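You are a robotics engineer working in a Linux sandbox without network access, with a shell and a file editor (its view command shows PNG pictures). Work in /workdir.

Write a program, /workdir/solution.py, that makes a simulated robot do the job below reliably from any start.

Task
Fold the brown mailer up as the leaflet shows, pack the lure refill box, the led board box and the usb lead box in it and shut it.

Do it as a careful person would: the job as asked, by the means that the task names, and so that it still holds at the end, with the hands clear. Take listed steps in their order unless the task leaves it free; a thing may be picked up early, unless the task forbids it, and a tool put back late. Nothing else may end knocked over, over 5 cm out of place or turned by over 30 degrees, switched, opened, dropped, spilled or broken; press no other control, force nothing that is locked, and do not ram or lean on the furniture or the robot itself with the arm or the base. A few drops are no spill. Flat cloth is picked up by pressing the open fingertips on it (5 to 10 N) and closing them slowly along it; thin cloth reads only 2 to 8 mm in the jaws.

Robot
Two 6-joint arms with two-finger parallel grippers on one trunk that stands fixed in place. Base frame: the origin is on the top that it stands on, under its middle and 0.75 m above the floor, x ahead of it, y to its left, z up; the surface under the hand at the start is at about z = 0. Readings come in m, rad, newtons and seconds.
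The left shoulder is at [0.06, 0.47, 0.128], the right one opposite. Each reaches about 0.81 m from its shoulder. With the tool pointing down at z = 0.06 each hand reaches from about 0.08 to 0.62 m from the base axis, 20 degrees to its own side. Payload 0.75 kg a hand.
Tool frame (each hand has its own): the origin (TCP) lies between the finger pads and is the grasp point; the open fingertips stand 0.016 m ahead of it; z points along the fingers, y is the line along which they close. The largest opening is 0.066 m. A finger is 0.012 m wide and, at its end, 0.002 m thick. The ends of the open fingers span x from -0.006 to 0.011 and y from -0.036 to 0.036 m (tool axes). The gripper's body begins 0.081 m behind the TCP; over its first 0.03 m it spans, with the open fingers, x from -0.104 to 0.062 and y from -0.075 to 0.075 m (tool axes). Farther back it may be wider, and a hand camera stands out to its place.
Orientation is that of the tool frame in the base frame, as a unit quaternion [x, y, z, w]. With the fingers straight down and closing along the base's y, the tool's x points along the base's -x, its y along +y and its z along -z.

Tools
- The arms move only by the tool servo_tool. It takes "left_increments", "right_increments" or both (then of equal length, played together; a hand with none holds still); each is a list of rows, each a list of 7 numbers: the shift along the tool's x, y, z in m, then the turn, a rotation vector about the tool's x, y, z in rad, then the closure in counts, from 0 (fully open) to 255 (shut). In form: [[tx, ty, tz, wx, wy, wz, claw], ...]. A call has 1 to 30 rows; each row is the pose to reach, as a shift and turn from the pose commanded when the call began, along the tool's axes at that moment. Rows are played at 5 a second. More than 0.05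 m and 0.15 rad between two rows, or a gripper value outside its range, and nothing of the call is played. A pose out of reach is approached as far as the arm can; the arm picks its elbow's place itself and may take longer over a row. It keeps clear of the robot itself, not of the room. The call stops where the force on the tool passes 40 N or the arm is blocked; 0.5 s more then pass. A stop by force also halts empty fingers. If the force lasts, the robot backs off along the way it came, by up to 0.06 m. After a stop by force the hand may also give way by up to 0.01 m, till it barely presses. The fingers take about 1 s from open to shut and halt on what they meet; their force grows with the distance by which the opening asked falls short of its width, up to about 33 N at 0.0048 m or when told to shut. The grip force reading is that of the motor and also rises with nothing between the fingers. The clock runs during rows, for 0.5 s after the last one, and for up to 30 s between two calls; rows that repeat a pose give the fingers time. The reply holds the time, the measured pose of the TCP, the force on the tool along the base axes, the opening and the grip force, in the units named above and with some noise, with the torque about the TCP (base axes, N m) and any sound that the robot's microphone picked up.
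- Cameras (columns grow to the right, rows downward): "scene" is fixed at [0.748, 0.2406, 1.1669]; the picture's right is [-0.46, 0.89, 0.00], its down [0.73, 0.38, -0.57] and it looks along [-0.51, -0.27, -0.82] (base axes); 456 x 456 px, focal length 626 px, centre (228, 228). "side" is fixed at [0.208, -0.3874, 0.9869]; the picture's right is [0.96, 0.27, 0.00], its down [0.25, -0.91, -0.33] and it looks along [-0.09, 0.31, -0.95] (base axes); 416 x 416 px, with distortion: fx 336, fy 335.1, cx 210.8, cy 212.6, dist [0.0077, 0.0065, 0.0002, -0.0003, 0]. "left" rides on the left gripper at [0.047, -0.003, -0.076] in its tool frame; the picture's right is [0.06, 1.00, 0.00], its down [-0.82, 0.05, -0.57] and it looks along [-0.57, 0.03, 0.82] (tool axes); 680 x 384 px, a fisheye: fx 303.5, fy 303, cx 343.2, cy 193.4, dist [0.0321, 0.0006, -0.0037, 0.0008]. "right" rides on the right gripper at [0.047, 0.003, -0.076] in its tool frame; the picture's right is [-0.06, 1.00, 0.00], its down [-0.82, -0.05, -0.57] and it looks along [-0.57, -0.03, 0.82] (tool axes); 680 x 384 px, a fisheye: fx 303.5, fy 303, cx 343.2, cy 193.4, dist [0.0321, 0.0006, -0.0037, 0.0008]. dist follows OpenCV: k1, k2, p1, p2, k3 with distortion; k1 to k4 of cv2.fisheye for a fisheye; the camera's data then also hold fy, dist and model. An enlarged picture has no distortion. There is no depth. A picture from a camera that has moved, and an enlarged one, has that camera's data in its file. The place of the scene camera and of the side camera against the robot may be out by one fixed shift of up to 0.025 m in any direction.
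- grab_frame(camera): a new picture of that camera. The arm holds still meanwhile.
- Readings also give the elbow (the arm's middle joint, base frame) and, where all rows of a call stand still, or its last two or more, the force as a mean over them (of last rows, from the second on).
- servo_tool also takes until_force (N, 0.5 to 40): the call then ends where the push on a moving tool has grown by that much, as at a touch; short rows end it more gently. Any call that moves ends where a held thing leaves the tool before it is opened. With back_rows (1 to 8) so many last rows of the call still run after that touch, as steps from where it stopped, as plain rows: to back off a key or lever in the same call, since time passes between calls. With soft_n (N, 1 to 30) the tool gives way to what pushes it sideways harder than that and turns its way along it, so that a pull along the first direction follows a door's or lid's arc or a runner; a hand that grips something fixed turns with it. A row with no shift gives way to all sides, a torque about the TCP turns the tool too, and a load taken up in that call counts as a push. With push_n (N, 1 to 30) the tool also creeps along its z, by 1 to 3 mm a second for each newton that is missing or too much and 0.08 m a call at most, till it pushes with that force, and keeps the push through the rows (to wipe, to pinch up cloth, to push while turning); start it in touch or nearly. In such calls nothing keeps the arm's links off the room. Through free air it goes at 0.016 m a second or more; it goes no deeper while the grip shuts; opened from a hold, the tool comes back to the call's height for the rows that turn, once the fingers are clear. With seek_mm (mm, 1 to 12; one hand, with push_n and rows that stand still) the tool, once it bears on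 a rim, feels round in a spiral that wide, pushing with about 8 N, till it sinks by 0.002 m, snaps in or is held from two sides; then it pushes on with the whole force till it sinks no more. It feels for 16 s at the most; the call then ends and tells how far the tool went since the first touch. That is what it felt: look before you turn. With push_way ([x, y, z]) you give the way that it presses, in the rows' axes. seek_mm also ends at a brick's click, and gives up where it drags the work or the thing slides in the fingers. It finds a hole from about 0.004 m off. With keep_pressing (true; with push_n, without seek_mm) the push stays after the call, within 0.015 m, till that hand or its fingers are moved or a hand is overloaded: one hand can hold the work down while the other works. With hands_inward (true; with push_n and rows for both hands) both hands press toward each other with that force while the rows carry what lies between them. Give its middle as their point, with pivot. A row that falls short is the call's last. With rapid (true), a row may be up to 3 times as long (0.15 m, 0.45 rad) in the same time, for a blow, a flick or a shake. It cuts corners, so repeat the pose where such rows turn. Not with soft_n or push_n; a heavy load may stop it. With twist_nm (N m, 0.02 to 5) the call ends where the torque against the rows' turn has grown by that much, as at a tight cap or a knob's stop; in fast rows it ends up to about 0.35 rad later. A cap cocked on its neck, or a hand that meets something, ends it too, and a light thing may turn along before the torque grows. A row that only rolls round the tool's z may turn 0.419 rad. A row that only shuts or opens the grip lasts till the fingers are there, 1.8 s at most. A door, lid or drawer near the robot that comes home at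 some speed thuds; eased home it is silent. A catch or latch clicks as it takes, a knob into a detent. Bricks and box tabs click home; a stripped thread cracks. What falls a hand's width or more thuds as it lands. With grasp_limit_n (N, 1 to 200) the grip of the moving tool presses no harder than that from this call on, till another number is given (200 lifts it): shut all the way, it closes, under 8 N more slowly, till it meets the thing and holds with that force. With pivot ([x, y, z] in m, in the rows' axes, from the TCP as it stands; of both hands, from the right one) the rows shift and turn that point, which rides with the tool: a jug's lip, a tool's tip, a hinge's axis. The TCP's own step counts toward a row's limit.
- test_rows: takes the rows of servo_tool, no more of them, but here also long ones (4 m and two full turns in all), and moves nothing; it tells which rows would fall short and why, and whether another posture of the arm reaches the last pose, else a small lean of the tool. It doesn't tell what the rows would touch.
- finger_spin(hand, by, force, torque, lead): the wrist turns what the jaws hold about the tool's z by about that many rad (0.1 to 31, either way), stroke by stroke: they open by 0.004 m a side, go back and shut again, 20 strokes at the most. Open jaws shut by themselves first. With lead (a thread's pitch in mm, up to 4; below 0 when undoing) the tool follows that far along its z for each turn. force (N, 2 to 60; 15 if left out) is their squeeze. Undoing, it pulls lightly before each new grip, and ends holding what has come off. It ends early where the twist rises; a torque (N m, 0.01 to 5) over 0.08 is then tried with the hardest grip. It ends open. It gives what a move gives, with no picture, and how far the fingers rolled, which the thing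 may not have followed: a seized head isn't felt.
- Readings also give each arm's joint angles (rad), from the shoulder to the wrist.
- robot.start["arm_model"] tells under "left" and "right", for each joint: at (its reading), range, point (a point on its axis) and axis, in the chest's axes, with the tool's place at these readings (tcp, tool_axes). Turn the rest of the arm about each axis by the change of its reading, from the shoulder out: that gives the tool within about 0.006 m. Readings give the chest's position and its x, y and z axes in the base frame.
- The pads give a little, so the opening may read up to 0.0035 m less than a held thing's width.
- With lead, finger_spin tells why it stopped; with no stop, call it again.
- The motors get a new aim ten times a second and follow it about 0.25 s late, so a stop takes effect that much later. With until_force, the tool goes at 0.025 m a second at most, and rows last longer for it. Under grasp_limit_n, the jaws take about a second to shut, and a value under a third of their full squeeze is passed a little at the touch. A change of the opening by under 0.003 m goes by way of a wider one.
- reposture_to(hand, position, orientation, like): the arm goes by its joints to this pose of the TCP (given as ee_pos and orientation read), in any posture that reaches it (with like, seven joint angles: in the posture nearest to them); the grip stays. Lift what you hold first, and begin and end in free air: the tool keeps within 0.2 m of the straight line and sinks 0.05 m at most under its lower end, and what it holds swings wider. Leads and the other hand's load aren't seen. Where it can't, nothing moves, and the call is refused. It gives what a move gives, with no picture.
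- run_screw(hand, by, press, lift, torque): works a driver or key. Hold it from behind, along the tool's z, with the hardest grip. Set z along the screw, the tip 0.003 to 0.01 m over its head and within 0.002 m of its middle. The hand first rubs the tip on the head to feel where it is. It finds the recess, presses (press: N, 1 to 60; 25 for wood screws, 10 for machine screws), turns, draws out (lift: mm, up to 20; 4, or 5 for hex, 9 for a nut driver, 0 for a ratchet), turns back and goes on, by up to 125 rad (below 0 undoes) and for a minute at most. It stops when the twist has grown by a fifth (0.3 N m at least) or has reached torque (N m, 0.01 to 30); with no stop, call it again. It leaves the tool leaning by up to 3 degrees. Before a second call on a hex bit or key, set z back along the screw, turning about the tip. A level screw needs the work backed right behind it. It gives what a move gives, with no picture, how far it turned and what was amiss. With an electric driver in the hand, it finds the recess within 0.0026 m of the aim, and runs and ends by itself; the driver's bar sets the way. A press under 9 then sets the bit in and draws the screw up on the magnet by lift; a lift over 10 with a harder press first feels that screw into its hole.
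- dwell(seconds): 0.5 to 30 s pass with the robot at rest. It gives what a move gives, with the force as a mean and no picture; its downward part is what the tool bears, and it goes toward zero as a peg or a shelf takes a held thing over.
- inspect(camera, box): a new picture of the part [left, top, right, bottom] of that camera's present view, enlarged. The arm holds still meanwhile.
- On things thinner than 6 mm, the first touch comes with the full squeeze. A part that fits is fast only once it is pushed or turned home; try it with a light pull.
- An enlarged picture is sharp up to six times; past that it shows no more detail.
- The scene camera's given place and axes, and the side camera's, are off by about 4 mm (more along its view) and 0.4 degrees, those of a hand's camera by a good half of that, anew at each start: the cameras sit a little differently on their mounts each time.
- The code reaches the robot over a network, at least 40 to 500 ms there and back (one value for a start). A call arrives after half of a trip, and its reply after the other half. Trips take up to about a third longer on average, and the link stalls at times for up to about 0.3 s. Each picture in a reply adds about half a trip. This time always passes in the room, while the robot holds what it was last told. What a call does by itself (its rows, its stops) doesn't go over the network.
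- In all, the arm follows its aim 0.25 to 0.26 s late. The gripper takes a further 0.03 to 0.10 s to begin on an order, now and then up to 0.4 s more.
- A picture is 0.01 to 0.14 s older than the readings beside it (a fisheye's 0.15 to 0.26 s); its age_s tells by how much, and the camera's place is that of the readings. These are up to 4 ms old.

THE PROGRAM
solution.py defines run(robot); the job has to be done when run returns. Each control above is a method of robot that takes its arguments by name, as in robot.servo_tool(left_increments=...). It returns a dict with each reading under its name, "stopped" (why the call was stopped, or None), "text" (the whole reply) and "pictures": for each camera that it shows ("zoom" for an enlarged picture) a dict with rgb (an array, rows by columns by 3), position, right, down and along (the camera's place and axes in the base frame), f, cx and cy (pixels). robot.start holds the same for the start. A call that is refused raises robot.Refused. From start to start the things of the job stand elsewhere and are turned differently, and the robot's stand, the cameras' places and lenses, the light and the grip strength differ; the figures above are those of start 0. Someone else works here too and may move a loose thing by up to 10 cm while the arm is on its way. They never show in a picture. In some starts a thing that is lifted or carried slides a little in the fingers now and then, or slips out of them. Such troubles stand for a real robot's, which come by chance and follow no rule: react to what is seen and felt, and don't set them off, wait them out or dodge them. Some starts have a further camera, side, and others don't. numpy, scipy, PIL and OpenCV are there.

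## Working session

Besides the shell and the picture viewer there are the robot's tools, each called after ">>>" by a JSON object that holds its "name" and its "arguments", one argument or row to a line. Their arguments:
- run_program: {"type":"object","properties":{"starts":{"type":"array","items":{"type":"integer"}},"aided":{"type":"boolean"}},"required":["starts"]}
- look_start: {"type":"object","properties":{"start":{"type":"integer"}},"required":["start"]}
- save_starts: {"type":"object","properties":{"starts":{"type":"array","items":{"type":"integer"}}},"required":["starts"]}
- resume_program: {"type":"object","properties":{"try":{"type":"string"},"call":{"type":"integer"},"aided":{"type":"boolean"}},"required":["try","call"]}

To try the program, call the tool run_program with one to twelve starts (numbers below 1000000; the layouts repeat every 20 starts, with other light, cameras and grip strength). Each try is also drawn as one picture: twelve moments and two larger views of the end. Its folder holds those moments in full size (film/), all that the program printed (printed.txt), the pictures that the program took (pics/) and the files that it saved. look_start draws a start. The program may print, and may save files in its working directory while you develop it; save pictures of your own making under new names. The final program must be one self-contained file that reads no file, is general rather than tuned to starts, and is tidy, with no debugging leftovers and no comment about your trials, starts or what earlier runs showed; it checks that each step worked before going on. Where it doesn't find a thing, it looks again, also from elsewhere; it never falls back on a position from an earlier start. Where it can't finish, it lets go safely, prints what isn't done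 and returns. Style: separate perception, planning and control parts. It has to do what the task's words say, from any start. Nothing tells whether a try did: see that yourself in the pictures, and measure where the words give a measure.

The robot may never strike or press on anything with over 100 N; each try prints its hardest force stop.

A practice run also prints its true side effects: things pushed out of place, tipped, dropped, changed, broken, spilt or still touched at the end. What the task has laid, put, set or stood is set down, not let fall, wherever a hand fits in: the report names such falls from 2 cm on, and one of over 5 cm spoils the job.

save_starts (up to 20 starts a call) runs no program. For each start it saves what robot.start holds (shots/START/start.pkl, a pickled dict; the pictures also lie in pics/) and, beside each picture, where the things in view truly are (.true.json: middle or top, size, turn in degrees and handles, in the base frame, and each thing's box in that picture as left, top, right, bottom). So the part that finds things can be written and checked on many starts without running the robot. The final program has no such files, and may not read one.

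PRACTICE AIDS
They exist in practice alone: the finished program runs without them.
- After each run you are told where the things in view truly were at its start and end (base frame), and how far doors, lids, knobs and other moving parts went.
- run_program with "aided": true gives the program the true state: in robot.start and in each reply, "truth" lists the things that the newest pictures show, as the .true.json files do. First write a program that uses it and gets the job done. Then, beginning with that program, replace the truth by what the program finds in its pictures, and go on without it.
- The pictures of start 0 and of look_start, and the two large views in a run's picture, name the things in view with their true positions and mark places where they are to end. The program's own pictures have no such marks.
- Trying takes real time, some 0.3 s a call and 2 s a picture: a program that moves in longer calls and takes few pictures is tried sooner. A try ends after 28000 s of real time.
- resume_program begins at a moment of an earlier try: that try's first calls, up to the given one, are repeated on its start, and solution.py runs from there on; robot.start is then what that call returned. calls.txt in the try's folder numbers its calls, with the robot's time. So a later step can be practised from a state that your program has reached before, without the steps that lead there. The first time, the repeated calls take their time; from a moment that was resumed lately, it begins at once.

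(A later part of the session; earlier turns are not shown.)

```bash
cd /workdir; W=190 ./lg 043 4 | grep -v "glance sh"; echo; W=200 ./lg 043 8 | grep  "==\|plan\|slide\|HEARD\|Trouble" | cut -c1-200
```

```text
== cal call 2 t=5 cpu=1 |  | [269, -150, 2] 112 t0
 plan ('lift', 'front') 0.34 R:alo=-62,asi=0,fli=-1 1s
[8] grip r tip [ 60.4 -82.4   0.7] err [-3.2  1.1 -0.6] F [ 1. -4. 25.] op 63.6
[9] raise r tip [ 59.8 -81.3   2.2] err [-3.9  2.2 -1. ] F [  5. -10.  10.] op 63.0
    snap 10 | FW=2 | [264, -153, 2] 112 t0
[11] fold r tip [ 58.6 -63.2  22.3] err [-5.3  8.5 -6.9] F [-2. -3. 17.] op 51.5
    snap 12 |  | [260, -156, 2] 112 t0
==  call 15 t=32 cpu=2 |  | [260, -156, 2] 112 t0
 plan ('lift', 'front') 0.34 R:alo=-62,asi=0,fli=-1 0s
[20] grip r tip [ 60.8 -82.1   0.8] err [-2.8  1.5 -0.5] F [ 3. -6. 23.] op 65.0
[21] raise r tip [ 59.8 -80.3   2.3] err [-3.8  3.1 -0.8] F [  6. -10.   9.] op 64.8
    snap 22 | FW=2 | [255, -159, 2] 112 t0
[23] fold r tip [ 59.2 -62.9  22.3] err [-4.6  8.8 -6.9] F [-3.  2. 20.] op 51.6
    snap 24 |  | [252, -162, 2] 112 t0
==  call 27 t=56 cpu=3 |  | [252, -162, 2] 112 t0
 plan ('lift', 'front') 0.32 R:alo=-62,asi=0,fli=-1 0s
[32] grip r tip [ 61.1 -85.9   0.9] err [-2.6 -2.2  0.2] F [ 4. -9. 20.] op 58.8
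[33] raise r tip [ 59.  -81.6   1.9] err [-4.6  1.9 -0.6] F [  5. -10.  10.] op 57.3
    snap 34 |  | [244, -167, 2] 111 t0
[35] fold r tip [ 59.8 -64.2  23.5] err [-4.1  8.  -5.4] F [ 0. -3. 20.] op 56.2
    snap 36 |  | [238, -170, 2] 111 t0
==  call 39 t=82 cpu=4 |  | [238, -169, 2] 111 t0
 plan ('lift', 'front') 0.33 R:alo=-62,asi=0,fli=-1 0s
[44] grip r tip [ 60.9 -81.7   1. ] err [-2.6  1.8 -0.9] F [ 2. -5. 27.] op 65.2
[45] raise r tip [ 60.2 -81.3   2.1] err [-3.4  2.1 -0.9] F [ 5. -8. 10.] op 64.8
    snap 46 | FW=2 | [234, -171, 2] 111 t0
[47] fold r tip [ 58.9 -63.   22.7] err [-4.8  8.2 -6.8] F [-1. -1. 19.] op 51.7
    snap 48 |  | [230, -174, 2] 111 t0
==  call 51 t=106 cpu=5 |  | [230, -174, 2] 111 t0
 plan ('lift', 'front') 0.31 R:alo=-62,asi=0,fli=-1 0s
[56] grip r tip [ 61.1 -83.1   0.8] err [-2.5  0.5 -0.5] F [ 1. -3. 24.] op 62.9
[57] raise r tip [ 60.2 -81.5   2.2] err [-3.5  2.  -0.9] F [ 5. -9.  9.] op 62.0
    snap 58 | FW=3 | [225, -177, 2] 111 t0
[59] fold r tip [ 58.  -65.6  23.2] err [-5.7  6.1 -6.1] F [-2. -1. 21.] op 55.7
    snap 60 |  | [220, -181, 2] 110 t0
==  call 63 t=131 cpu=6 |  | [218, -176, 2] 110 t0
 plan ('lift', 'front') 0.31 R:alo=-62,asi=0,fli=-1 0s
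[68] grip r tip [ 61.8 -82.3   0.8] err [-1.8  1.4 -0.4] F [ 2. -4. 24.] op 63.5
[69] raise r tip [ 60.1 -80.5   2.1] err [-3.5  3.  -1. ] F [ 5. -8. 10.] op 62.9
    snap 70 | FW=3 | [213, -180, 2] 110 t0
[71] fold r tip [ 58.5 -63.8  21.8] err [-5.3  7.9 -7.4] F [-2. -0. 19.] op 52.2
    snap 72 |  | [208, -184, 2] 110 t0
==  call 75 t=156 cpu=7 |  | [206, -180, 2] 110 t0
 plan ('lift', 'front') 0.31 R:alo=-62,asi=0,fli=-1 0s
[80] grip r tip [ 61.3 -86.1   0.9] err [-2.4 -2.4  0.2] F [ 2. -6. 20.] op 58.7
[81] raise r tip [ 59.  -80.4   1.8] err [-4.6  3.  -0.7] F [ 4. -8.  9.] op 57.5
    snap 82 | FW=2 | [198, -185, 2] 110 t0
[83] fold r tip [ 57.3 -65.4  21.9] err [-6.4  6.6 -6.9] F [-3. -0. 19.] op 51.5
    snap 84 | FW=3 | [192, -188, 3] 109 t2
== FW=3 call 87 t=180 cpu=8 | FW=4 | [191, -186, 2] 109 t0
 plan ('lift', 'front') 0.39 R:alo=-62,asi=0,fli=-1 0s
[92] grip r tip [ 60.8 -82.1   0.8] err [-2.8  1.4 -1.1] F [ 4. -6. 25.] op 65.7
[93] raise r tip [ 59.5 -80.9   2.3] err [-4.   2.5 -0.8] F [ 6. -8.  9.] op 65.2
    snap 94 | FW=7 | [187, -188, 2] 109 t0
[95] fold r tip [ 57.4 -65.8  25.7] err [-6.3  5.4 -3.8] F [-3. -4. 23.] op 59.8
    snap 96 | FW=53 | [181, -192, 2] 108 t0
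== FW=23 call 99 t=200 cpu=8 | FW=24 | [179, -191, 2] 109 t0
dev.Trouble: dev: stuck


== cal call 2 t=4 cpu=1 |  | [206, -16, 2] -109 t0
 plan ('lift', 'front') 0.11 R:alo=62,asi=0,fli=1 1s
==  call 15 t=34 cpu=2 |  | [219, -18, 2] -109 t0
 plan ('lift', 'front') 0.16 R:alo=62,asi=0,fli=1 0s
==  call 27 t=60 cpu=3 |  | [231, -21, 2] -110 t0
 plan ('lift', 'front') 0.0 R:alo=30,asi=0,fli=1 0s
==  call 39 t=81 cpu=4 |  | [245, -25, 2] -110 t0
 plan ('lift', 'front') 0.02 R:alo=30,asi=0,fli=1 0s
==  call 51 t=106 cpu=5 |  | [252, -28, 2] -109 t0
 plan ('lift', 'front') 0.02 R:alo=30,asi=0,fli=1 0s
== FW=19 call 63 t=131 cpu=6 | FW=21 | [259, -29, 2] -109 t0
 plan ('lift', 'front') 0.0 R:alo=-30,asi=0,fli=1 0s
== FW=46 call 73 t=148 cpu=7 | FW=47 | [260, -29, 2] -109 t0
 plan ('lift', 'front') 0.0 R:alo=-30,asi=0,fli=1 0s
== FW=67 call 83 t=169 cpu=8 | FW=68 | [264, -29, 2] -109 t0
 plan ('overfold', 'front') 0.0 R:alo=-45,asi=0,fli=1 0s
== FW=85 call 94 t=202 cpu=8 | FW=85 | [274, -30, 2] -110 t0
 plan ('overfold', 'front') 0.0 R:alo=-45,asi=0,fli=1 0s
== FW=87 LFE=-9 call 104 t=231 cpu=10 | FW=87 LFE=-10 RFE=-10 | [285, -30, 2] -110 t0
 slide R:alo=40,asi=0,fli=1 [ 283.5  -37.2 -110. ] -> [223.5  22.8 -70. ] 5
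 plan ('lift', 'back') 0.87 L:azi=135,lea=52,rol=315,fol=0,ris=0 R:alo=60,asi=-12,fli=1 7s
== FW=89 BW=39 LFE=-10 call 132 t=300 cpu=19 | BW=38 FW=87 LFE=-10 RFE=-10 | [223, 14, 2] -71 t0
 plan ('overfold', 'back') 1.47 L:azi=120,lea=68,rol=45,fol=0.25,ris=0 R:x=158,y=0,azi=0,lea=40,rol=180 0s
== FW=86 BW=89 LFE=-9 LBE=-15 call 149 t=344 cpu=21 | BW=88 FW=87? LBE=-16 LFE=-10? RBE=-16 RFE=-10 | [222, 13, 2] -70 t0
 slide L:alo=40,asi=0,fli=-1 [220.1   5.6 -70.5] -> [440.1 165.6 -90.5] 12
 slide L:alo=40,asi=0,fli=1 [439.2 166.8 -90.4] -> [ 359.2  186.8 -110.4] 5
 plan ('fold', ('back ear', -1)) 1.38 L:azi=165,lea=51,rol=180,fol=0.3,ris=0 R:x=120,y=-25,azi=330,lea=16,rol=90 11s
== FW=83 BW=75 LFE=-9 LBE=92 RFE=-9 call 186 t=439 cpu=33 | BW=75? FW=83? LBE=92 LFE=-10 RBE=-16 RFE=-10 | [360, 187, 2] -110 t0
 plan ('fold', ('front ear', -1)) 0.97 L:asi=105,swi=0,fli=1 R:x=120,y=-25,azi=0,lea=16,rol=45 0s
== FW=88 BW=75 LBE=93 RFE=-10 RBE=-15 call 208 t=489 cpu=36 | BW=75? FW=87? LBE=92? LFE=2 RBE=-16? RFE=-10? | [372, 172, 2] -117 t0
 plan ('fold', ('front ear', -1)) 0.59 L:asi=90,swi=0,fli=1 R:x=120,y=-25,azi=0,lea=16,rol=315 0s
== FW=88 BW=84 LFE=17 LBE=93 RFE=-10 RBE=-14 call 229 t=538 cpu=39 | BW=83? FW=87? LBE=92? LFE=16? RBE=-14? RFE=-10? | [384, 148, 2] -127 t0
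 plan ('fold', ('front ear', -1)) 0.59 L:asi=90,swi=0,fli=1 R:x=120,y=-25,azi=30,lea=16,rol=270 0s
== FW=83 BW=84 LFE=96 LBE=94 RFE=-9 RBE=-14 call 245 t=575 cpu=41 | BW=83? FW=82 LBE=92 LFE=101 RBE=-14 RFE=-10 | [382, 143, 2] -126 t0
 slide L:alo=40,asi=0,fli=-1 [ 379.9  135.9 -126.6] -> [299.9 135.9  43.4] 18
 plan ('fold', ('back ear', 1)) 0.95 L:azi=30,lea=58,rol=270,fol=0.45,ris=20 R:x=-120,y=-25,azi=270,lea=16,rol=0 9s
== FW=79 BW=74 LFE=100 LBE=96 RFE=-12 RBE=74 call 279 t=673 cpu=54 | BW=75? FW=79 LBE=92 LFE=101 RBE=76 RFE=-10 RLW=69 | [282, 144, 2] 50 t0
 plan ('fold', ('back ear', 1)) 0.6 L:azi=345,lea=44,rol=270,fol=0.3,ris=20 R:x=-120,y=-25,azi=0,lea=0,rol=270 0s
== FW=80 BW=67 LFE=98 LBE=94 RFE=-13 RBE=98 call 295 t=702 cpu=55 | BW=63? FW=79? LBE=92 LFE=101 RBE=97 RFE=-10 RLW=69 | [281, 143, 2] 51 t0
 plan ('fold', ('front ear', 1)) 0.39 L:asi=90,swi=0,fli=-1 R:x=-120,y=-25,azi=0,lea=0,rol=90 0s
== FW=74 BW=67 LFE=101 LBE=94 RFE=101 RBE=98 RLW=-48 call 311 t=741 cpu=59 | BW=67? FW=74 LBE=92 LFE=101 RBE=97 RFE=101 RLW=69? | [276, 143, 2] 53 t0
 plan ('right', 'back') 0.57 L:azi=150,lea=38,rol=180,fol=0,ris=0 R:x=-120,y=-20,azi=270,lea=16,rol=0 1s
== FW=75 BW=90 LFE=101 LBE=93 RFE=100 RBE=97 RLW=-48 call 327 t=777 cpu=61 | BW=89 FW=74 LBE=92 LFE=101 RBE=97? RFE=101 RLW=69? | [275, 140, 2] 54 t0
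 plan ('roll', ('inner', 1)) 1.21 L:alo=24,asi=0,fli=1 R:alo=45,asi=24,fli=-1 0s
== FW=88 BW=73 LFE=101 LBE=91 RFE=98 RBE=87 RLW=-21 ROW=52 RWT=41 RIW=65 call 370 t=894 cpu=93 | BW=72? FW=88 LBE=92? LFE=100 RBE=87 RFE=95 RIW=61 RLW=70 ROW=52 RWT=30 | [289, 138, 2] 52 t0
 plan ('right', 'back') 0.5 L:azi=150,lea=38,rol=180,fol=0,ris=0 R:x=-120,y=-20,azi=270,lea=16,rol=0 0s
== FW=90 BW=87 LFE=101 LBE=90 RFE=98 RBE=88 ROW=45 RWT=42 RIW=65 call 385 t=934 cpu=95 | BW=86 FW=88 LBE=92 LFE=100 RBE=87? RFE=95 RIW=61? RLW=70? ROW=52? RWT=30? | [288, 136, 2] 52 t0
 plan ('roll', ('inner', 1)) 0.52 L:alo=12,asi=0,fli=1 R:alo=45,asi=24,fli=-1 0s
== FW=89 BW=84 LFE=100 LBE=91 RFE=97 RBE=84 RLW=25 ROW=42 RWT=30 RIW=65 call 407 t=976 cpu=100 | BW=84? FW=88? LBE=92? LFE=100? RBE=82 RFE=95? RIW=63 RLW=24 ROW=42? RWT=31? | [297, 125, 2] 50 t0
 plan ('roll', ('inner', 1)) 0.81 L:alo=12,asi=10,fli=1 R:alo=45,asi=24,fli=-1 0s
== FW=89 BW=84 LFE=100 LBE=92 RFE=94 RBE=84 RLW=25 ROW=45 RWT=20 RIW=73 call 428 t=1016 cpu=104 | BW=84? FW=88? LBE=92? LFE=100? RBE=81 RFE=95? RIW=62 RLW=24 ROW=44? RWT=30 | [292, 123, 2] 50 t0
 plan ('roll', ('inner', 1)) 0.8 L:alo=12,asi=10,fli=1 R:alo=45,asi=24,fli=-1 0s
== FW=88 BW=85 LFE=100 LBE=92 RFE=94 RBE=90 RLW=25 ROW=48 RWT=29 RIW=62 call 444 t=1045 cpu=107 | BW=84? FW=88 LBE=92 LFE=100 RBE=82 RFE=95 RIW=61 RLW=24 ROW=48 RWT=30 | [289, 119, 2] 49 t0
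 plan ('roll', ('inner', 1)) 1.5 L:alo=0,asi=20,fli=1 R:alo=45,asi=24,fli=-1 0s
== FW=88 BW=84 LFE=100 LBE=92 RFE=93 RBE=90 RLW=25 ROW=53 RWT=23 RIW=69 call 460 t=1068 cpu=108 | BW=84? FW=88 LBE=92 LFE=100 RBE=84 RFE=95 RIW=61 RLW=24 ROW=52 RWT=30 | [287, 116, 2] 49 t0
 plan ('roll', ('inner', 1)) 0.82 L:alo=12,asi=10,fli=1 R:alo=45,asi=24,fli=-1 0s
== FW=88 BW=84 LFE=100 LBE=92 RFE=92 RBE=90 RLW=24 ROW=49 RWT=26 RIW=66 call 476 t=1092 cpu=110 | BW=84? FW=88 LBE=92 LFE=100 RBE=82 RFE=95 RIW=61 RLW=24 ROW=48 RWT=30 | [285, 112, 2] 48 t0
 plan ('roll', ('inner', 1)) 0.85 L:alo=12,asi=10,fli=1 R:alo=45,asi=24,fli=-1 0s
== FW=88 BW=85 LFE=100 LBE=92 RFE=93 RBE=90 RLW=24 ROW=48 RWT=28 RIW=65 call 492 t=1115 cpu=111 | BW=84? FW=88 LBE=92 LFE=100 RBE=82 RFE=95 RIW=62 RLW=24 ROW=47 RWT=30 | [284, 107, 2] 48 t0
 plan ('roll', ('inner', 1)) 0.88 L:alo=12,asi=10,fli=1 R:alo=45,asi=24,fli=-1 0s
== FW=89 BW=84 LFE=100 LBE=92 RFE=92 RBE=90 RLW=24 ROW=48 RWT=28 RIW=65 call 508 t=1139 cpu=113 | BW=84? FW=88 LBE=92 LFE=100 RBE=82 RFE=94 RIW=62 RLW=24 ROW=47 RWT=30 | [282, 103, 2] 47 t0
 plan ('roll', ('inner', 1)) 0.91 L:alo=12,asi=10,fli=1 R:alo=45,asi=24,fli=-1 0s
== FW=88 BW=85 LFE=100 LBE=92 RFE=94 RBE=90 RLW=24 ROW=48 RWT=30 RIW=63 call 524 t=1162 cpu=114 | BW=84? FW=88 LBE=92 LFE=100 RBE=83 RFE=94 RIW=62 RLW=24 ROW=48 RWT=30 | [280, 102, 2] 46 t0
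 plan ('roll', ('inner', 1)) 1.76 L:alo=0,asi=20,fli=1 R:alo=45,asi=24,fli=-1 0s
== FW=88 BW=84 LFE=100 LBE=92 RFE=95 RBE=90 RLW=24 ROW=50 RWT=20 RIW=72 call 540 t=1187 cpu=116 | BW=84? FW=88 LBE=92 LFE=100 RBE=83 RFE=94 RIW=61 RLW=24 ROW=49 RWT=30 | [280, 99, 2] 45 t0
 plan ('roll', ('inner', 1)) 0.74 L:alo=24,asi=0,fli=1 R:alo=45,asi=24,fli=-1 0s
== FW=88 BW=85 LFE=100 LBE=91 RFE=94 RBE=90 RLW=24 ROW=48 RWT=30 RIW=64 call 556 t=1211 cpu=118 | BW=85? FW=88 LBE=92 LFE=100 RBE=83 RFE=94 RIW=63 RLW=24 ROW=47 RWT=31 | [280, 97, 2] 45 t0
 plan ('roll', ('inner', 1)) 0.98 L:alo=12,asi=10,fli=1 R:alo=45,asi=24,fli=-1 0s
== FW=88 BW=85 LFE=100 LBE=91 RFE=94 RBE=90 RLW=23 ROW=50 RWT=21 RIW=73 call 572 t=1234 cpu=120 | BW=85? FW=88 LBE=92 LFE=100 RBE=83 RFE=94 RIW=63 RLW=24 ROW=49 RWT=30 | [279, 95, 2] 44 t0
 plan ('roll', ('inner', 1)) 1.9 L:alo=0,asi=20,fli=1 R:alo=45,asi=24,fli=-1 0s
== FW=88 BW=84 LFE=100 LBE=91 RFE=93 RBE=90 RLW=24 ROW=49 RWT=26 RIW=68 call 588 t=1260 cpu=122 | BW=85? FW=88 LBE=91 LFE=100 RBE=83 RFE=94 RIW=63 RLW=24 ROW=48 RWT=30 | [278, 92, 2] 44 t0
 plan ('roll', ('inner', 1)) 0.99 L:alo=12,asi=10,fli=1 R:alo=45,asi=24,fli=-1 0s
== FW=88 BW=85 LFE=99 LBE=90 RFE=94 RBE=90 RLW=23 ROW=48 RWT=29 RIW=66 call 604 t=1284 cpu=124 | BW=85? FW=88 LBE=91 LFE=100 RBE=82 RFE=94 RIW=63 RLW=24 ROW=47 RWT=31 | [276, 90, 2] 44 t0
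 plan ('roll', ('inner', 1)) 1.0 L:alo=12,asi=10,fli=1 R:alo=45,asi=24,fli=-1 0s
== FW=88 BW=85 LFE=99 LBE=92 RFE=93 RBE=90 RLW=24 ROW=49 RWT=26 RIW=69 call 620 t=1309 cpu=126 | BW=85? FW=88 LBE=91 LFE=100 RBE=83 RFE=94 RIW=63 RLW=24 ROW=48 RWT=31 | [276, 87, 2] 44 t0
 plan ('roll', ('inner', 1)) 1.0 L:alo=12,asi=10,fli=1 R:alo=45,asi=24,fli=-1 0s
== FW=88 BW=85 LFE=99 LBE=92 RFE=94 RBE=90 RLW=23 ROW=50 RWT=22 RIW=72 call 636 t=1334 cpu=129 | BW=85? FW=88 LBE=91 LFE=100 RBE=84 RFE=94 RIW=63 RLW=24 ROW=49 RWT=31 | [276, 85, 2] 44 t0
 plan ('roll', ('inner', 1)) 1.03 L:alo=12,asi=10,fli=1 R:alo=45,asi=24,fli=-1 0s
== FW=89 BW=85 LFE=100 LBE=91 RFE=94 RBE=90 RLW=23 ROW=48 RWT=29 RIW=64 call 652 t=1358 cpu=130 | BW=85? FW=88 LBE=91 LFE=100 RBE=83 RFE=94 RIW=63 RLW=24 ROW=46 RWT=30 | [276, 83, 2] 43 t0
 plan ('roll', ('inner', 1)) 1.06 L:alo=12,asi=10,fli=1 R:alo=45,asi=24,fli=-1 0s
== FW=89 BW=85 LFE=99 LBE=91 RFE=94 RBE=90 RLW=23 ROW=47 RWT=25 RIW=70 call 668 t=1382 cpu=132 | BW=85? FW=88 LBE=91 LFE=100 RBE=83 RFE=94 RIW=63 RLW=24 ROW=46 RWT=30 | [275, 80, 2] 43 t0
 plan ('roll', ('inner', 1)) 1.07 L:alo=12,asi=10,fli=1 R:alo=45,asi=24,fli=-1 0s
== FW=89 BW=85 LFE=100 LBE=91 RFE=95 RBE=90 RLW=23 ROW=50 RWT=25 RIW=67 call 684 t=1407 cpu=134 | BW=85? FW=88 LBE=91 LFE=100 RBE=83 RFE=94 RIW=62 RLW=24 ROW=48 RWT=30 | [275, 77, 2] 43 t0
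 plan ('roll', ('inner', 1)) 1.09 L:alo=12,asi=10,fli=1 R:alo=45,asi=24,fli=-1 0s
== FW=89 BW=84 LFE=99 LBE=91 RFE=94 RBE=90 RLW=23 ROW=48 RWT=24 RIW=70 call 700 t=1431 cpu=135 | BW=84? FW=88 LBE=91 LFE=100 RBE=82 RFE=94 RIW=63 RLW=24 ROW=46 RWT=30 | [273, 74, 2] 42 t0
 plan ('roll', ('inner', 1)) 1.11 L:alo=12,asi=10,fli=1 R:alo=45,asi=24,fli=-1 0s
== FW=88 BW=85 LFE=99 LBE=91 RFE=94 RBE=90 RLW=23 ROW=49 RWT=26 RIW=67 call 716 t=1455 cpu=137 | BW=85? FW=88 LBE=91 LFE=100 RBE=83 RFE=94 RIW=62 RLW=24 ROW=48 RWT=30 | [272, 72, 2] 42 t0
 plan ('roll', ('inner', 1)) 1.13 L:alo=12,asi=10,fli=1 R:alo=45,asi=24,fli=-1 0s
== FW=88 BW=85 LFE=99 LBE=91 RFE=94 RBE=90 RLW=23 ROW=47 RWT=32 RIW=63 call 732 t=1479 cpu=138 | BW=85? FW=88 LBE=91 LFE=100 RBE=83 RFE=94 RIW=63 RLW=24 ROW=46 RWT=31 | [271, 69, 2] 41 t0
 plan ('roll', ('inner', 1)) 1.16 L:alo=12,asi=10,fli=1 R:alo=45,asi=24,fli=-1 0s
== FW=89 BW=84 LFE=99 LBE=91 RFE=95 RBE=90 RLW=23 ROW=47 RWT=27 RIW=68 call 748 t=1503 cpu=140 | BW=84? FW=88 LBE=91 LFE=100 RBE=82 RFE=94 RIW=63 RLW=24 ROW=45 RWT=30 | [272, 65, 2] 41 t0
 plan ('roll', ('inner', 1)) 0.81 L:alo=24,asi=0,fli=1 R:alo=45,asi=24,fli=-1 0s
== FW=88 BW=84 LFE=100 LBE=92 RFE=94 RBE=90 RLW=23 ROW=46 RWT=34 RIW=59 call 764 t=1527 cpu=141 | BW=84? FW=88 LBE=91 LFE=100 RBE=82 RFE=94 RIW=62 RLW=24 ROW=45 RWT=30 | [272, 63, 2] 40 t0
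 plan ('roll', ('inner', 1)) 0.81 L:alo=24,asi=0,fli=1 R:alo=45,asi=24,fli=-1 0s
== FW=88 BW=84 LFE=99 LBE=91 RFE=95 RBE=90 RLW=23 ROW=45 RWT=31 RIW=60 call 780 t=1551 cpu=142 | BW=84? FW=88 LBE=91 LFE=100 RBE=81 RFE=94 RIW=62 RLW=24 ROW=44 RWT=30 | [273, 61, 2] 39 t0
 plan ('roll', ('inner', 1)) 0.81 L:alo=24,asi=0,fli=1 R:alo=45,asi=24,fli=-1 0s
== FW=88 BW=84 LFE=100 LBE=91 RFE=97 RBE=90 RLW=22 ROW=42 RWT=39 RIW=55 call 796 t=1576 cpu=144 | BW=84? FW=88 LBE=91 LFE=100 RBE=80 RFE=94 RIW=62 RLW=24 ROW=42 RWT=30 | [273, 60, 2] 39 t0
 plan ('roll', ('inner', 1)) 0.82 L:alo=24,asi=0,fli=1 R:alo=45,asi=24,fli=-1 0s
== FW=88 BW=84 LFE=100 LBE=91 RFE=97 RBE=90 RLW=22 ROW=43 RWT=39 RIW=55 call 812 t=1600 cpu=145 | BW=84? FW=88 LBE=91 LFE=100 RBE=81 RFE=94 RIW=63 RLW=24 ROW=42 RWT=31 | [272, 58, 2] 38 t0
 plan ('roll', ('inner', 1)) 0.79 L:alo=24,asi=0,fli=1 R:alo=60,asi=12,fli=1 0s
== FW=89 BW=84 LFE=100 LBE=91 RFE=90 RBE=91 RLW=22 ROW=44 RWT=39 RIW=55 call 828 t=1630 cpu=147 | BW=84? FW=88 LBE=91 LFE=100 RBE=81 RFE=94 RIW=63 RLW=24 ROW=44 RWT=31 | [273, 56, 2] 38 t0
 plan ('roll', ('inner', 1)) 0.69 L:alo=24,asi=0,fli=1 R:alo=60,asi=12,fli=1 0s
== FW=89 BW=85 LFE=100 LBE=91 RFE=90 RBE=91 RLW=22 ROW=48 RWT=35 RIW=58 call 844 t=1654 cpu=148 | BW=84? FW=88 LBE=91 LFE=100 RBE=83 RFE=94 RIW=62 RLW=24 ROW=48 RWT=30 | [275, 55, 2] 37 t0
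 plan ('roll', ('inner', 1)) 0.68 L:alo=24,asi=0,fli=1 R:alo=60,asi=12,fli=1 0s
== FW=89 BW=84 LFE=101 LBE=91 RFE=90 RBE=90 RLW=23 ROW=47 RWT=33 RIW=62 call 860 t=1678 cpu=150 | BW=84? FW=88 LBE=91 LFE=100 RBE=83 RFE=94 RIW=63 RLW=24 ROW=47 RWT=30 | [276, 53, 2] 36 t0
 plan ('roll', ('inner', 1)) 0.66 L:alo=24,asi=0,fli=1 R:alo=60,asi=12,fli=1 0s
== FW=89 BW=85 LFE=99 LBE=90 RFE=90 RBE=90 RLW=23 ROW=47 RWT=34 RIW=60 call 876 t=1702 cpu=151 | BW=84? FW=88 LBE=91 LFE=100 RBE=83 RFE=94 RIW=63 RLW=24 ROW=47 RWT=30 | [276, 52, 2] 35 t0
 plan ('roll', ('inner', 1)) 1.75 L:alo=12,asi=10,fli=1 R:alo=60,asi=12,fli=1 0s
== FW=89 BW=84 LFE=99 LBE=92 RFE=90 RBE=90 RLW=24 ROW=50 RWT=29 RIW=64 call 892 t=1726 cpu=153 | BW=84? FW=88 LBE=91 LFE=100 RBE=83 RFE=94 RIW=62 RLW=24 ROW=49 RWT=30 | [278, 50, 2] 35 t0
 plan ('roll', ('inner', 1)) 1.87 L:alo=12,asi=10,fli=1 R:alo=60,asi=12,fli=1 0s
== FW=88 BW=85 LFE=99 LBE=90 RFE=93 RBE=86 RLW=24 ROW=50 RWT=32 RIW=62 call 917 t=1769 cpu=156 | BW=84? FW=88? LBE=91? LFE=100? RBE=85? RFE=92? RIW=62? RLW=24 ROW=50? RWT=30? | [276, 45, 2] 34 t0
 slide L:alo=-40,asi=0,fli=1 [275.   39.   34.1] -> [395.   19.   94.1] 7
 plan ('roll', ('inner', -1)) 0.91 R:alo=-24,asi=10,fli=-1 L:alo=-30,asi=-12,fli=-1 4s
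== FW=91 BW=84 LFE=94 LBE=86 LOW=53 LIW=72 RFE=91 RBE=85 RLW=24 ROW=49 RWT=33 RIW=58 call 957 t=1880 cpu=179 | BW=84 FW=88 LBE=86 LFE=89 LIW=46 LOW=50 LWT=51 RBE=85? RFE=92? RIW=60? RLW=24 ROW=49? RWT
 plan ('roll', ('inner', -1)) 1.15 R:alo=-12,asi=0,fli=-1 L:alo=-30,asi=-24,fli=-1 0s
== FW=88 BW=86 LFE=99 LBE=89 LOW=18 LIW=95 RFE=88 RBE=85 RLW=21 ROW=49 RWT=33 RIW=57 call 990 t=1963 cpu=198 | BW=84 FW=88? LBE=92 LFE=101 LIW=47 LOW=13 LWT=51 RBE=85? RFE=92? RIW=60 RLW=21 ROW=49? RW
dev.Trouble: dev: stuck
```

```bash
cd /workdir && W=230 ./lg 043 8 "call 327" | head -75
```

```text
== FW=75 BW=90 LFE=101 LBE=93 RFE=100 RBE=97 RLW=-48 call 327 t=777 cpu=61 | BW=89 FW=74 LBE=92 LFE=101 RBE=97? RFE=101 RLW=69? | [275, 140, 2] 54 t0
 plan ('roll', ('inner', 1)) 1.21 L:alo=24,asi=0,fli=1 R:alo=45,asi=24,fli=-1 0s
  [332] NO sh0.66 mv [-0.1 -0.2  0.6]
  [336] glance sh0.80 mv [0.  0.6 0.2]
[338] grip r tip [-39.1 -78.4  47.4] err [  4.1 -10.4   3.6] F [-0. -0.  6.] op 2.8
[339] rock r tip [-46.9 -79.3  74.9] err [  2.3 -11.3   1.4] F [ 7.  0. -1.] op 2.3
[341] down r tip [-41.4 -71.4  50. ] err [  2.1 -14.6   4.8] F [-2. -2. 10.] op 2.6
    snap 342 | BW=87 FW=90 LBE=92 LFE=101 RBE=97 RFE=101 RIW=8 RLW=69? ROW=12 RWT=9 | [286, 130, 2] 53 t0
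[343] raise l tip [112.5 -26.9  77.8] err [ 4.3 -1.1  1.1] F [ 5. -4.  1.] op 54.7
    snap 344 | BW=85 FW=91 LBE=92 LFE=101 RBE=97 RFE=101 RIW=2 RLW=92 ROW=91 RWT=4 | [286, 130, 2] 53 t0
[345] fold l tip [ 79.6 -27.1  55.1] err [ 1.7 -1.1  6.2] F [ 3. -1.  5.] op 40.2
    snap 346 | BW=71 FW=91 LBE=92 LFE=101 RBE=100 RFE=108 RIW=43 RLW=70 ROW=91 RWT=57 | [286, 130, 2] 53 t0
[349] finish l tip [ 80.4 -29.5  33.5] err [-9.3 -3.5 11. ] F [-7.  2. 23.] op 31.1
    snap 350 | BW=71 FW=88 LBE=92 LFE=100 RBE=89 RFE=96 RIW=112 RLW=70 ROW=90 RWT=33 | [288, 131, 2] 53 t0
  [354] NO sh0.53 mv [  5.  -10.5  -1.7] BAD FW=77/88 BW=80/72 RBE=94/87 RLW=24/70 ROW=-13/52 RWT=83/30 RIW=39/61 TF~90 LLW~90 RFE~90 ROW~90 RWT~31 RIW~35
  [370] seen sh0.75 mv [  7.9 -12.1  -1.5] BAD RLW=-21/70 RWT=41/30 RLW~90 RIW~4
== FW=88 BW=73 LFE=101 LBE=91 RFE=98 RBE=87 RLW=-21 ROW=52 RWT=41 RIW=65 call 370 t=894 cpu=93 | BW=72? FW=88 LBE=92? LFE=100 RBE=87 RFE=95 RIW=61 RLW=70 ROW=52 RWT=30 | [289, 138, 2] 52 t0
 plan ('right', 'back') 0.5 L:azi=150,lea=38,rol=180,fol=0,ris=0 R:x=-120,y=-20,azi=270,lea=16,rol=0 0s
  [374] glance sh0.85 mv [-2.4 -0.5 -0.1]
[377] grip r tip [-114.7  -33.8    2. ] err [  5.2 -11.9  -2.2] F [ 7.  4. 20.] op 0.0
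[379] fold l tip [-94.3  44.5 135.2] err [-0.4  2.2 -1.7] F [ 4.  5. -0.] op 0.2
    snap 380 | BW=92 FW=88 LBE=92 LFE=100 LLW=4 L=7 RBE=87? RFE=95 RIW=61? RLW=70 ROW=52? RWT=30? | [289, 137, 2] 52 t0
  [385] glance sh0.80 mv [-1.1 -0.7  0. ] BW~1
== FW=90 BW=87 LFE=101 LBE=90 RFE=98 RBE=88 ROW=45 RWT=42 RIW=65 call 385 t=934 cpu=95 | BW=86 FW=88 LBE=92 LFE=100 RBE=87? RFE=95 RIW=61? RLW=70? ROW=52? RWT=30? | [288, 136, 2] 52 t0
 plan ('roll', ('inner', 1)) 0.52 L:alo=12,asi=0,fli=1 R:alo=45,asi=24,fli=-1 0s
  [390] glance sh0.74 mv [ 2.1 -2.3 -0.6] BAD FW=92/88 RLW=0/16 RWT=44/30 RIW=68/62
[392] grip r tip [-40.  -66.8  44.7] err [  3.4 -10.5  -0.5] F [6. 1. 0.] op 2.4
[394] down r tip [-42.7 -68.2  44.2] err [  0.9 -11.4  -0.9] F [ 6.  2. 13.] op 2.4
    snap 395 | BW=85 FW=89 LBE=92 LFE=100 RBE=88 RFE=95 RIW=69 RLW=17 ROW=41 RWT=32 | [298, 125, 2] 50 t0
   TEXT 396 ['stopped in row 9 (left hand): the force on the tool passed its limit at 48 N (the readings are from after the stop); the commanded pose is now the measured one']
[396] raise STOPPED l tip [ 79.  -14.9  75.6] err [0. 0. 0.] F [ 1. -1.  4.] op 31.7
    snap 397 | BW=85 FW=90 LBE=92 LFE=100 RBE=100 RFE=95 RIW=77 RLW=24 ROW=52 RWT=43 | [298, 125, 2] 50 t0
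  [402] NO sh0.78 mv [ -1.9 -11.2  -1.1] BAD RBE=90/82 RLW=0/24 RIW=77/63 RIW~12
  [407] seen sh0.85 mv [-4.3 -9.8 -1.2] RIW~4
== FW=89 BW=84 LFE=100 LBE=91 RFE=97 RBE=84 RLW=25 ROW=42 RWT=30 RIW=65 call 407 t=976 cpu=100 | BW=84? FW=88? LBE=92? LFE=100? RBE=82 RFE=95? RIW=63 RLW=24 ROW=42? RWT=31? | [297, 125, 2] 50 t0
 plan ('roll', ('inner', 1)) 0.81 L:alo=12,asi=10,fli=1 R:alo=45,asi=24,fli=-1 0s
  [411] glance sh0.76 mv [ 2.2 -2.1 -0.2] BAD RIW=85/63
[413] grip r tip [-45.1 -54.6  32.1] err [ -1.4   2.9 -12.9] F [7. 2. 0.] op 1.8
[415] down r tip [-50.  -54.7  31.4] err [ -5.9   1.8 -13.5] F [-2. -1. 10.] op 1.8
    snap 416 | BW=84 FW=90 LBE=92 LFE=100 RBE=82 RFE=95 RIW=61 RLW=24 ROW=42 RWT=30 | [293, 122, 2] 50 t0
   TEXT 417 ['stopped in row 12 (left hand): the force on the tool passed its limit at 45 N (the readings are from after the stop); the commanded pose is now the measured one']
[417] raise STOPPED l tip [ 76.2 -12.5  82.5] err [0. 0. 0.] F [-0.  2.  0.] op 49.3
    snap 418 | BW=84 FW=91 LBE=92 LFE=100 RBE=81 RFE=95 RIW=74 RLW=24 ROW=50 RWT=44 | [293, 122, 2] 50 t0
  [423] NO sh0.85 mv [-5.2  3.1  0.3] BAD RBE=90/81 RWT=5/30 RIW=87/62 RBE~15 RWT~15 RIW~13
  [428] seen sh0.84 mv [-7.2  5.1  0.2] BAD RWT=21/30 RIW=73/62 RIW~4
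== FW=89 BW=84 LFE=100 LBE=92 RFE=94 RBE=84 RLW=25 ROW=45 RWT=20 RIW=73 call 428 t=1016 cpu=104 | BW=84? FW=88? LBE=92? LFE=100? RBE=81 RFE=95? RIW=62 RLW=24 ROW=44? RWT=30 | [292, 123, 2] 50 t0
 plan ('roll', ('inner', 1)) 0.8 L:alo=12,asi=10,fli=1 R:alo=45,asi=24,fli=-1 0s
  [432] glance sh0.72 mv [ 1.5 -2.  -0.3] BAD RWT=18/30 RIW=134/62 RIW~36
[434] grip r tip [-45.1 -57.4  34.3] err [ -1.5  -0.1 -10.8] F [ 6.  2. -0.] op 1.9
[436] down r tip [-49.9 -57.   33.6] err [ -5.9  -0.3 -11.4] F [-5. -1.  7.] op 1.9
    snap 437 | BW=84 FW=90 LBE=92 LFE=100 RBE=81 RFE=95 RIW=61 RLW=24 ROW=44 RWT=30 | [290, 118, 2] 50 t0
   TEXT 438 ['stopped in row 12 (left hand): the force on the tool passed its limit at 46 N (the readings are from after the stop); the commanded pose is now the measured one']
[438] raise STOPPED l tip [ 74.9 -14.3  83.2] err [0. 0. 0.] F [-1.  2.  0.] op 48.8
    snap 439 | BW=84 FW=91 LBE=92 LFE=100 RBE=83 RFE=95 RIW=72 RLW=24 ROW=54 RWT=43 | [290, 119, 2] 50 t0
  [444] glance sh0.81 mv [-4.5  0.8 -0.2] BAD RBE=90/82 RBE~15 RIW~6
== FW=88 BW=85 LFE=100 LBE=92 RFE=94 RBE=90 RLW=25 ROW=48 RWT=29 RIW=62 call 444 t=1045 cpu=107 | BW=84? FW=88 LBE=92 LFE=100 RBE=82 RFE=95 RIW=61 RLW=24 ROW=48 RWT=30 | [289, 119, 2] 49 t0
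 plan ('roll', ('inner', 1)) 1.5 L:alo=0,asi=20,fli=1 R:alo=45,asi=24,fli=-1 0s
  [448] glance sh0.78 mv [ 0.6 -0.7 -0.1] BAD RBE=90/82
[450] grip r tip [-44.7 -57.1  36.4] err [-1.   0.7 -8.6] F [ 6.  2. -0.] op 1.9
[452] down r tip [-49.6 -57.2  35.6] err [-5.6 -0.6 -9.4] F [-6. -2.  9.] op 1.9
    snap 453 | BW=84 FW=90 LBE=92 LFE=100 RBE=82 RFE=95 RIW=61 RLW=24 ROW=48 RWT=30 | [287, 115, 2] 49 t0
   TEXT 454 ['stopped in row 11 (left hand): the force on the tool passed its limit at 46 N (the readings are from after the stop); the commanded pose is now the measured one']
[454] raise STOPPED l tip [70.1 -1.1 82.7] err [0. 0. 0.] F [ 1. -0.  3.] op 47.0
    snap 455 | BW=84 FW=91 LBE=92 LFE=100 RBE=85 RFE=95 RIW=77 RLW=24 ROW=61 RWT=40 | [287, 115, 2] 49 t0
  [460] glance sh0.84 mv [-5.1  0.3 -0.2] BAD RBE=90/84 RWT=23/30 RIW=69/61 RIW~6
== FW=88 BW=84 LFE=100 LBE=92 RFE=93 RBE=90 RLW=25 ROW=53 RWT=23 RIW=69 call 460 t=1068 cpu=108 | BW=84? FW=88 LBE=92 LFE=100 RBE=84 RFE=95 RIW=61 RLW=24 ROW=52 RWT=30 | [287, 116, 2] 49 t0
 plan ('roll', ('inner', 1)) 0.82 L:alo=12,asi=10,fli=1 R:alo=45,asi=24,fli=-1 0s
  [464] glance sh0.77 mv [ 0.1 -0.6 -0.3] BAD RBE=90/84 RWT=23/30 RIW=69/61
[466] grip r tip [-44.8 -58.1  37.8] err [-1.2 -0.4 -7.3] F [ 7.  2. -0.] op 1.7
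[468] down r tip [-48.8 -57.7  36.7] err [-4.9 -1.1 -8.3] F [-6. -1. 11.] op 1.7
    snap 469 | BW=84 FW=90 LBE=92 LFE=100 RBE=84 RFE=95 RIW=61 RLW=24 ROW=52 RWT=30 | [285, 111, 2] 48 t0
   TEXT 470 ['stopped in row 10 (left hand): the force on the tool passed its limit at 45 N (the readings are from after the stop); the commanded pose is now the measured one']
[470] raise STOPPED l tip [ 71.5 -13.5  84.1] err [0. 0. 0.] F [-0.  2. -0.] op 50.7
    snap 471 | BW=84 FW=90 LBE=92 LFE=100 RBE=83 RFE=95 RIW=77 RLW=24 ROW=55 RWT=40 | [285, 111, 2] 48 t0
  [476] glance sh0.83 mv [-4.1 -0.6 -0.3] BAD RBE=90/82 RIW=66/61 RIW~6
```

```bash
cd /workdir && W=230 ./lg 043 8 "call 917" | head -60; W=200 ./lg 043 8 | sed -n '1,48p' | grep -v "glance sh"
```

```text
== FW=88 BW=85 LFE=99 LBE=90 RFE=93 RBE=86 RLW=24 ROW=50 RWT=32 RIW=62 call 917 t=1769 cpu=156 | BW=84? FW=88? LBE=91? LFE=100? RBE=85? RFE=92? RIW=62? RLW=24 ROW=50? RWT=30? | [276, 45, 2] 34 t0
 slide L:alo=-40,asi=0,fli=1 [275.   39.   34.1] -> [395.   19.   94.1] 7
  [919] glance sh0.73 mv [-0.2 -0.1  0. ]
[921] grip l tip [ 36.9 -58.3  45.4] err [-1.5 -0.5  0.9] F [-0. -4.  0.] op 2.3
  [925] glance sh0.81 mv [ 1.7  0.2 -0. ] FW~1
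 plan ('roll', ('inner', -1)) 0.91 R:alo=-24,asi=10,fli=-1 L:alo=-30,asi=-12,fli=-1 4s
  [929] glance sh0.71 mv [-1.3  1.3 -0.4] BAD ROW=56/50
[931] grip l tip [ 30.7 -55.3  43.3] err [-1.   0.7 -0.8] F [ 5.  4. -0.] op 2.1
[932] rock l tip [ 39.1 -55.8  53.4] err [ 1.3  0.4 -2.9] F [-5. -5. -1.] op 2.1
[934] down l tip [ 34.9 -57.4  43.4] err [ 3.1 -0.9 -0.7] F [ 2. -1. 11.] op 2.1
    snap 935 | BW=83 FW=90 LBE=91? LFE=100 LIW=7 LOW=12 LWT=8 RBE=85 RFE=92 RIW=61 RLW=24? ROW=50 RWT=30 | [396, 30, 2] 94 t0
[936] raise r tip [-108.4  -26.6   78.3] err [ 0.7 -0.9  1. ] F [-4.  5.  2.] op 54.8
    snap 937 | BW=83 FW=90 LBE=91 LFE=100 LIW=5 LOW=90 LWT=6 RBE=85 RFE=92 RIW=61 RLW=24? ROW=50 RWT=30 | [396, 30, 2] 94 t0
[938] fold r tip [-78.8 -27.1  55.6] err [-1.2 -1.5  5.7] F [-5.  4.  3.] op 40.8
    snap 939 | BW=83? FW=90 LBE=93 LFE=100 LIW=13 LOW=91 LWT=83 RBE=85 RFE=92 RIW=61 RLW=24? ROW=50 RWT=30? | [396, 30, 2] 94 t0
[942] finish r tip [-83.5 -26.2  33.3] err [ 6.1 -0.4 10.5] F [ 7. -5.  6.] op 15.1
    snap 943 | BW=84 FW=88 LBE=89 LFE=89 LIW=88 LOW=89 LWT=80 RBE=85 RFE=92 RIW=61 RLW=24? ROW=50 RWT=30 | [395, 31, 2] 94 t0
  [947] NO sh0.36 mv [-6.9 -5.  -0.4] BAD LOW=-7/73 LWT=9/59 LIW=35/56 LFE~90 LLW~90 LOW~90 LWT~34 LIW~90 ROW~90 RWT~90 RIW~90
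  [957] seen sh0.80 mv [-99.3  -1.2  -0.8] BAD LFE=94/89 LWT=0/51 LIW=72/46 LIW~90
== FW=91 BW=84 LFE=94 LBE=86 LOW=53 LIW=72 RFE=91 RBE=85 RLW=24 ROW=49 RWT=33 RIW=58 call 957 t=1880 cpu=179 | BW=84 FW=88 LBE=86 LFE=89 LIW=46 LOW=50 LWT=51 RBE=85? RFE=92? RIW=60? RLW=24 ROW=49? RWT=30? | [403, -72, 2] 93 t0
 plan ('roll', ('inner', -1)) 1.15 R:alo=-12,asi=0,fli=-1 L:alo=-30,asi=-24,fli=-1 0s
  [961] NO sh0.69 mv [-0.7 -1.9  0.3] BAD LFE=94/89 LWT=0/51 LIW=72/46 LOW~90
  [965] glance sh0.74 mv [-7.8 -1.4  0.2] BAD LOW=56/50 LWT=0/51 LIW=73/46
[967] grip l tip [ 29.9 -53.8  42.6] err [-1.7  2.1 -1.2] F [ 3.  2. -0.] op 2.1
[969] down l tip [ 31.7 -52.3  42.7] err [-0.1  4.1 -1.1] F [4. 4. 8.] op 2.1
    snap 970 | BW=84? FW=90 LBE=86 LFE=89 LIW=46 LOW=50 LWT=51 RBE=85 RFE=92 RIW=60 RLW=24? ROW=49 RWT=30? | [400, -71, 2] 94 t0
[971] raise r tip [-86.1 -11.   74.2] err [ 3.1  2.7 13.3] F [-10.   6.  22.] op 53.6
    snap 972 | BW=84? FW=90 LBE=77 LFE=89 LIW=34 LOW=34 LWT=86 RBE=85 RFE=92 RIW=60 RLW=24? ROW=49 RWT=30? | [400, -70, 2] 94 t0
[973] fold r tip [-78.8 -13.3  66.1] err [-1.1  0.7 17.1] F [-13.  12.  18.] op 40.7
    snap 974 | BW=84? FW=90 LBE=106 LFE=110 LIW=34 LOW=41 LWT=87 RBE=85 RFE=92 RIW=60 RLW=24? ROW=49 RWT=30? | [402, -68, 2] 94 t0
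[977] finish r tip [-84.9 -13.   35.3] err [ 4.8  1.  12.8] F [ 2.  1. 14.] op 15.0
    snap 978 | BW=84 FW=88 LBE=92 LFE=101 LIW=76 LWT=56 RBE=85? RFE=92 RIW=60 RLW=24? ROW=49 RWT=30 | [405, -37, 2] 92 t0
  [982] NO sh0.36 mv [-2.2 -4.5 -0.4] BAD LFE=90/101 LOW=80/13 LIW=89/47 L~90 TF~90 LFE~12 LBE~90 LLW~90 LWT~13 LIW~90 RBE~90 RLW~90 ROW~90 RWT~90 RIW~90
  [990] seen sh0.82 mv [51.2 -4.8 -0.7] BAD LOW=18/13 LWT=0/51 LIW=95/47 RWT=33/29 LOW~90 LIW~1
== FW=88 BW=86 LFE=99 LBE=89 LOW=18 LIW=95 RFE=88 RBE=85 RLW=21 ROW=49 RWT=33 RIW=57 call 990 t=1963 cpu=198 | BW=84 FW=88? LBE=92 LFE=101 LIW=47 LOW=13 LWT=51 RBE=85? RFE=92? RIW=60 RLW=21 ROW=49? RWT=29 | [406, -31, 2] 93 t0
dev.Trouble: dev: stuck

== cal call 2 t=4 cpu=1 |  | [206, -16, 2] -109 t0
 plan ('lift', 'front') 0.11 R:alo=62,asi=0,fli=1 1s
[8] grip r tip [-60.6 -92.    0.4] err [ 3.2 -8.3 -0.9] F [-10.  -8.  23.] op 64.6
[9] raise r tip [-58.4 -86.8   1.7] err [ 5.2 -3.4 -1.4] F [-6. -5. 11.] op 59.8
    snap 10 | FW=2 | [208, -19, 2] -108 t0
[11] fold r tip [-59.7 -69.2  21.4] err [ 3.7  2.4 -7.7] F [14. -4. 19.] op 51.7
    snap 12 |  | [213, -19, 2] -109 t0
==  call 15 t=34 cpu=2 |  | [219, -18, 2] -109 t0
 plan ('lift', 'front') 0.16 R:alo=62,asi=0,fli=1 0s
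[20] grip r tip [-60.5 -93.3   0.7] err [ 3.1 -9.8 -0.5] F [-8. -8. 25.] op 59.2
[21] raise r tip [-58.2 -86.4   1.8] err [ 5.3 -3.1 -1.3] F [-8. -4. 11.] op 57.8
    snap 22 | FW=2 | [222, -21, 2] -109 t0
[23] fold r tip [-59.2 -67.8  21.3] err [ 4.2  3.8 -7.8] F [10. -3. 20.] op 51.6
    snap 24 |  | [227, -22, 2] -109 t0
==  call 27 t=60 cpu=3 |  | [231, -21, 2] -110 t0
 plan ('lift', 'front') 0.0 R:alo=30,asi=0,fli=1 0s
[32] grip r tip [-29.  -95.    0.5] err [  2.8 -11.3  -0.2] F [-5. -8. 20.] op 55.6
[33] raise r tip [-27.2 -87.5   1.7] err [ 4.4 -4.  -0.9] F [-8. -6. 11.] op 53.2
    snap 34 |  | [236, -24, 2] -109 t0
[35] fold r tip [-27.4 -72.7  21.7] err [ 3.9 -0.6 -7. ] F [11. -6. 18.] op 51.5
    snap 36 |  | [241, -25, 2] -109 t0
==  call 39 t=81 cpu=4 |  | [245, -25, 2] -110 t0
 plan ('lift', 'front') 0.02 R:alo=30,asi=0,fli=1 0s
[44] grip r tip [-29.9 -86.1   0.5] err [ 1.8 -2.7 -1.3] F [-8. -5. 22.] op 65.5
[45] raise r tip [-27.  -83.5   1.8] err [ 4.5 -0.2 -1.3] F [-6. -4. 10.] op 63.6
    snap 46 | FW=2 | [249, -28, 2] -109 t0
[47] fold r tip [-27.1 -67.6  22.3] err [ 4.3  3.5 -7.2] F [13. -5. 20.] op 52.0
    snap 48 |  | [251, -28, 2] -109 t0
==  call 51 t=106 cpu=5 |  | [252, -28, 2] -109 t0
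 plan ('lift', 'front') 0.02 R:alo=30,asi=0,fli=1 0s
[56] grip r tip [-28.8 -90.6   0.4] err [ 2.9 -7.  -0.8] F [-6. -6. 20.] op 58.4
[57] raise r tip [-28.1 -88.5   2.1] err [ 3.5 -5.1 -1. ] F [-9. -6.  8.] op 57.4
    snap 58 | FW=2 | [254, -28, 2] -109 t0
[59] fold r tip [-29.  -72.9  26.1] err [ 2.4 -1.3 -3. ] F [11. -7. 21.] op 56.8
    snap 60 | FW=48 | [258, -29, 2] -109 t0
== FW=19 call 63 t=131 cpu=6 | FW=21 | [259, -29, 2] -109 t0
 plan ('lift', 'front') 0.0 R:alo=-30,asi=0,fli=1 0s
```

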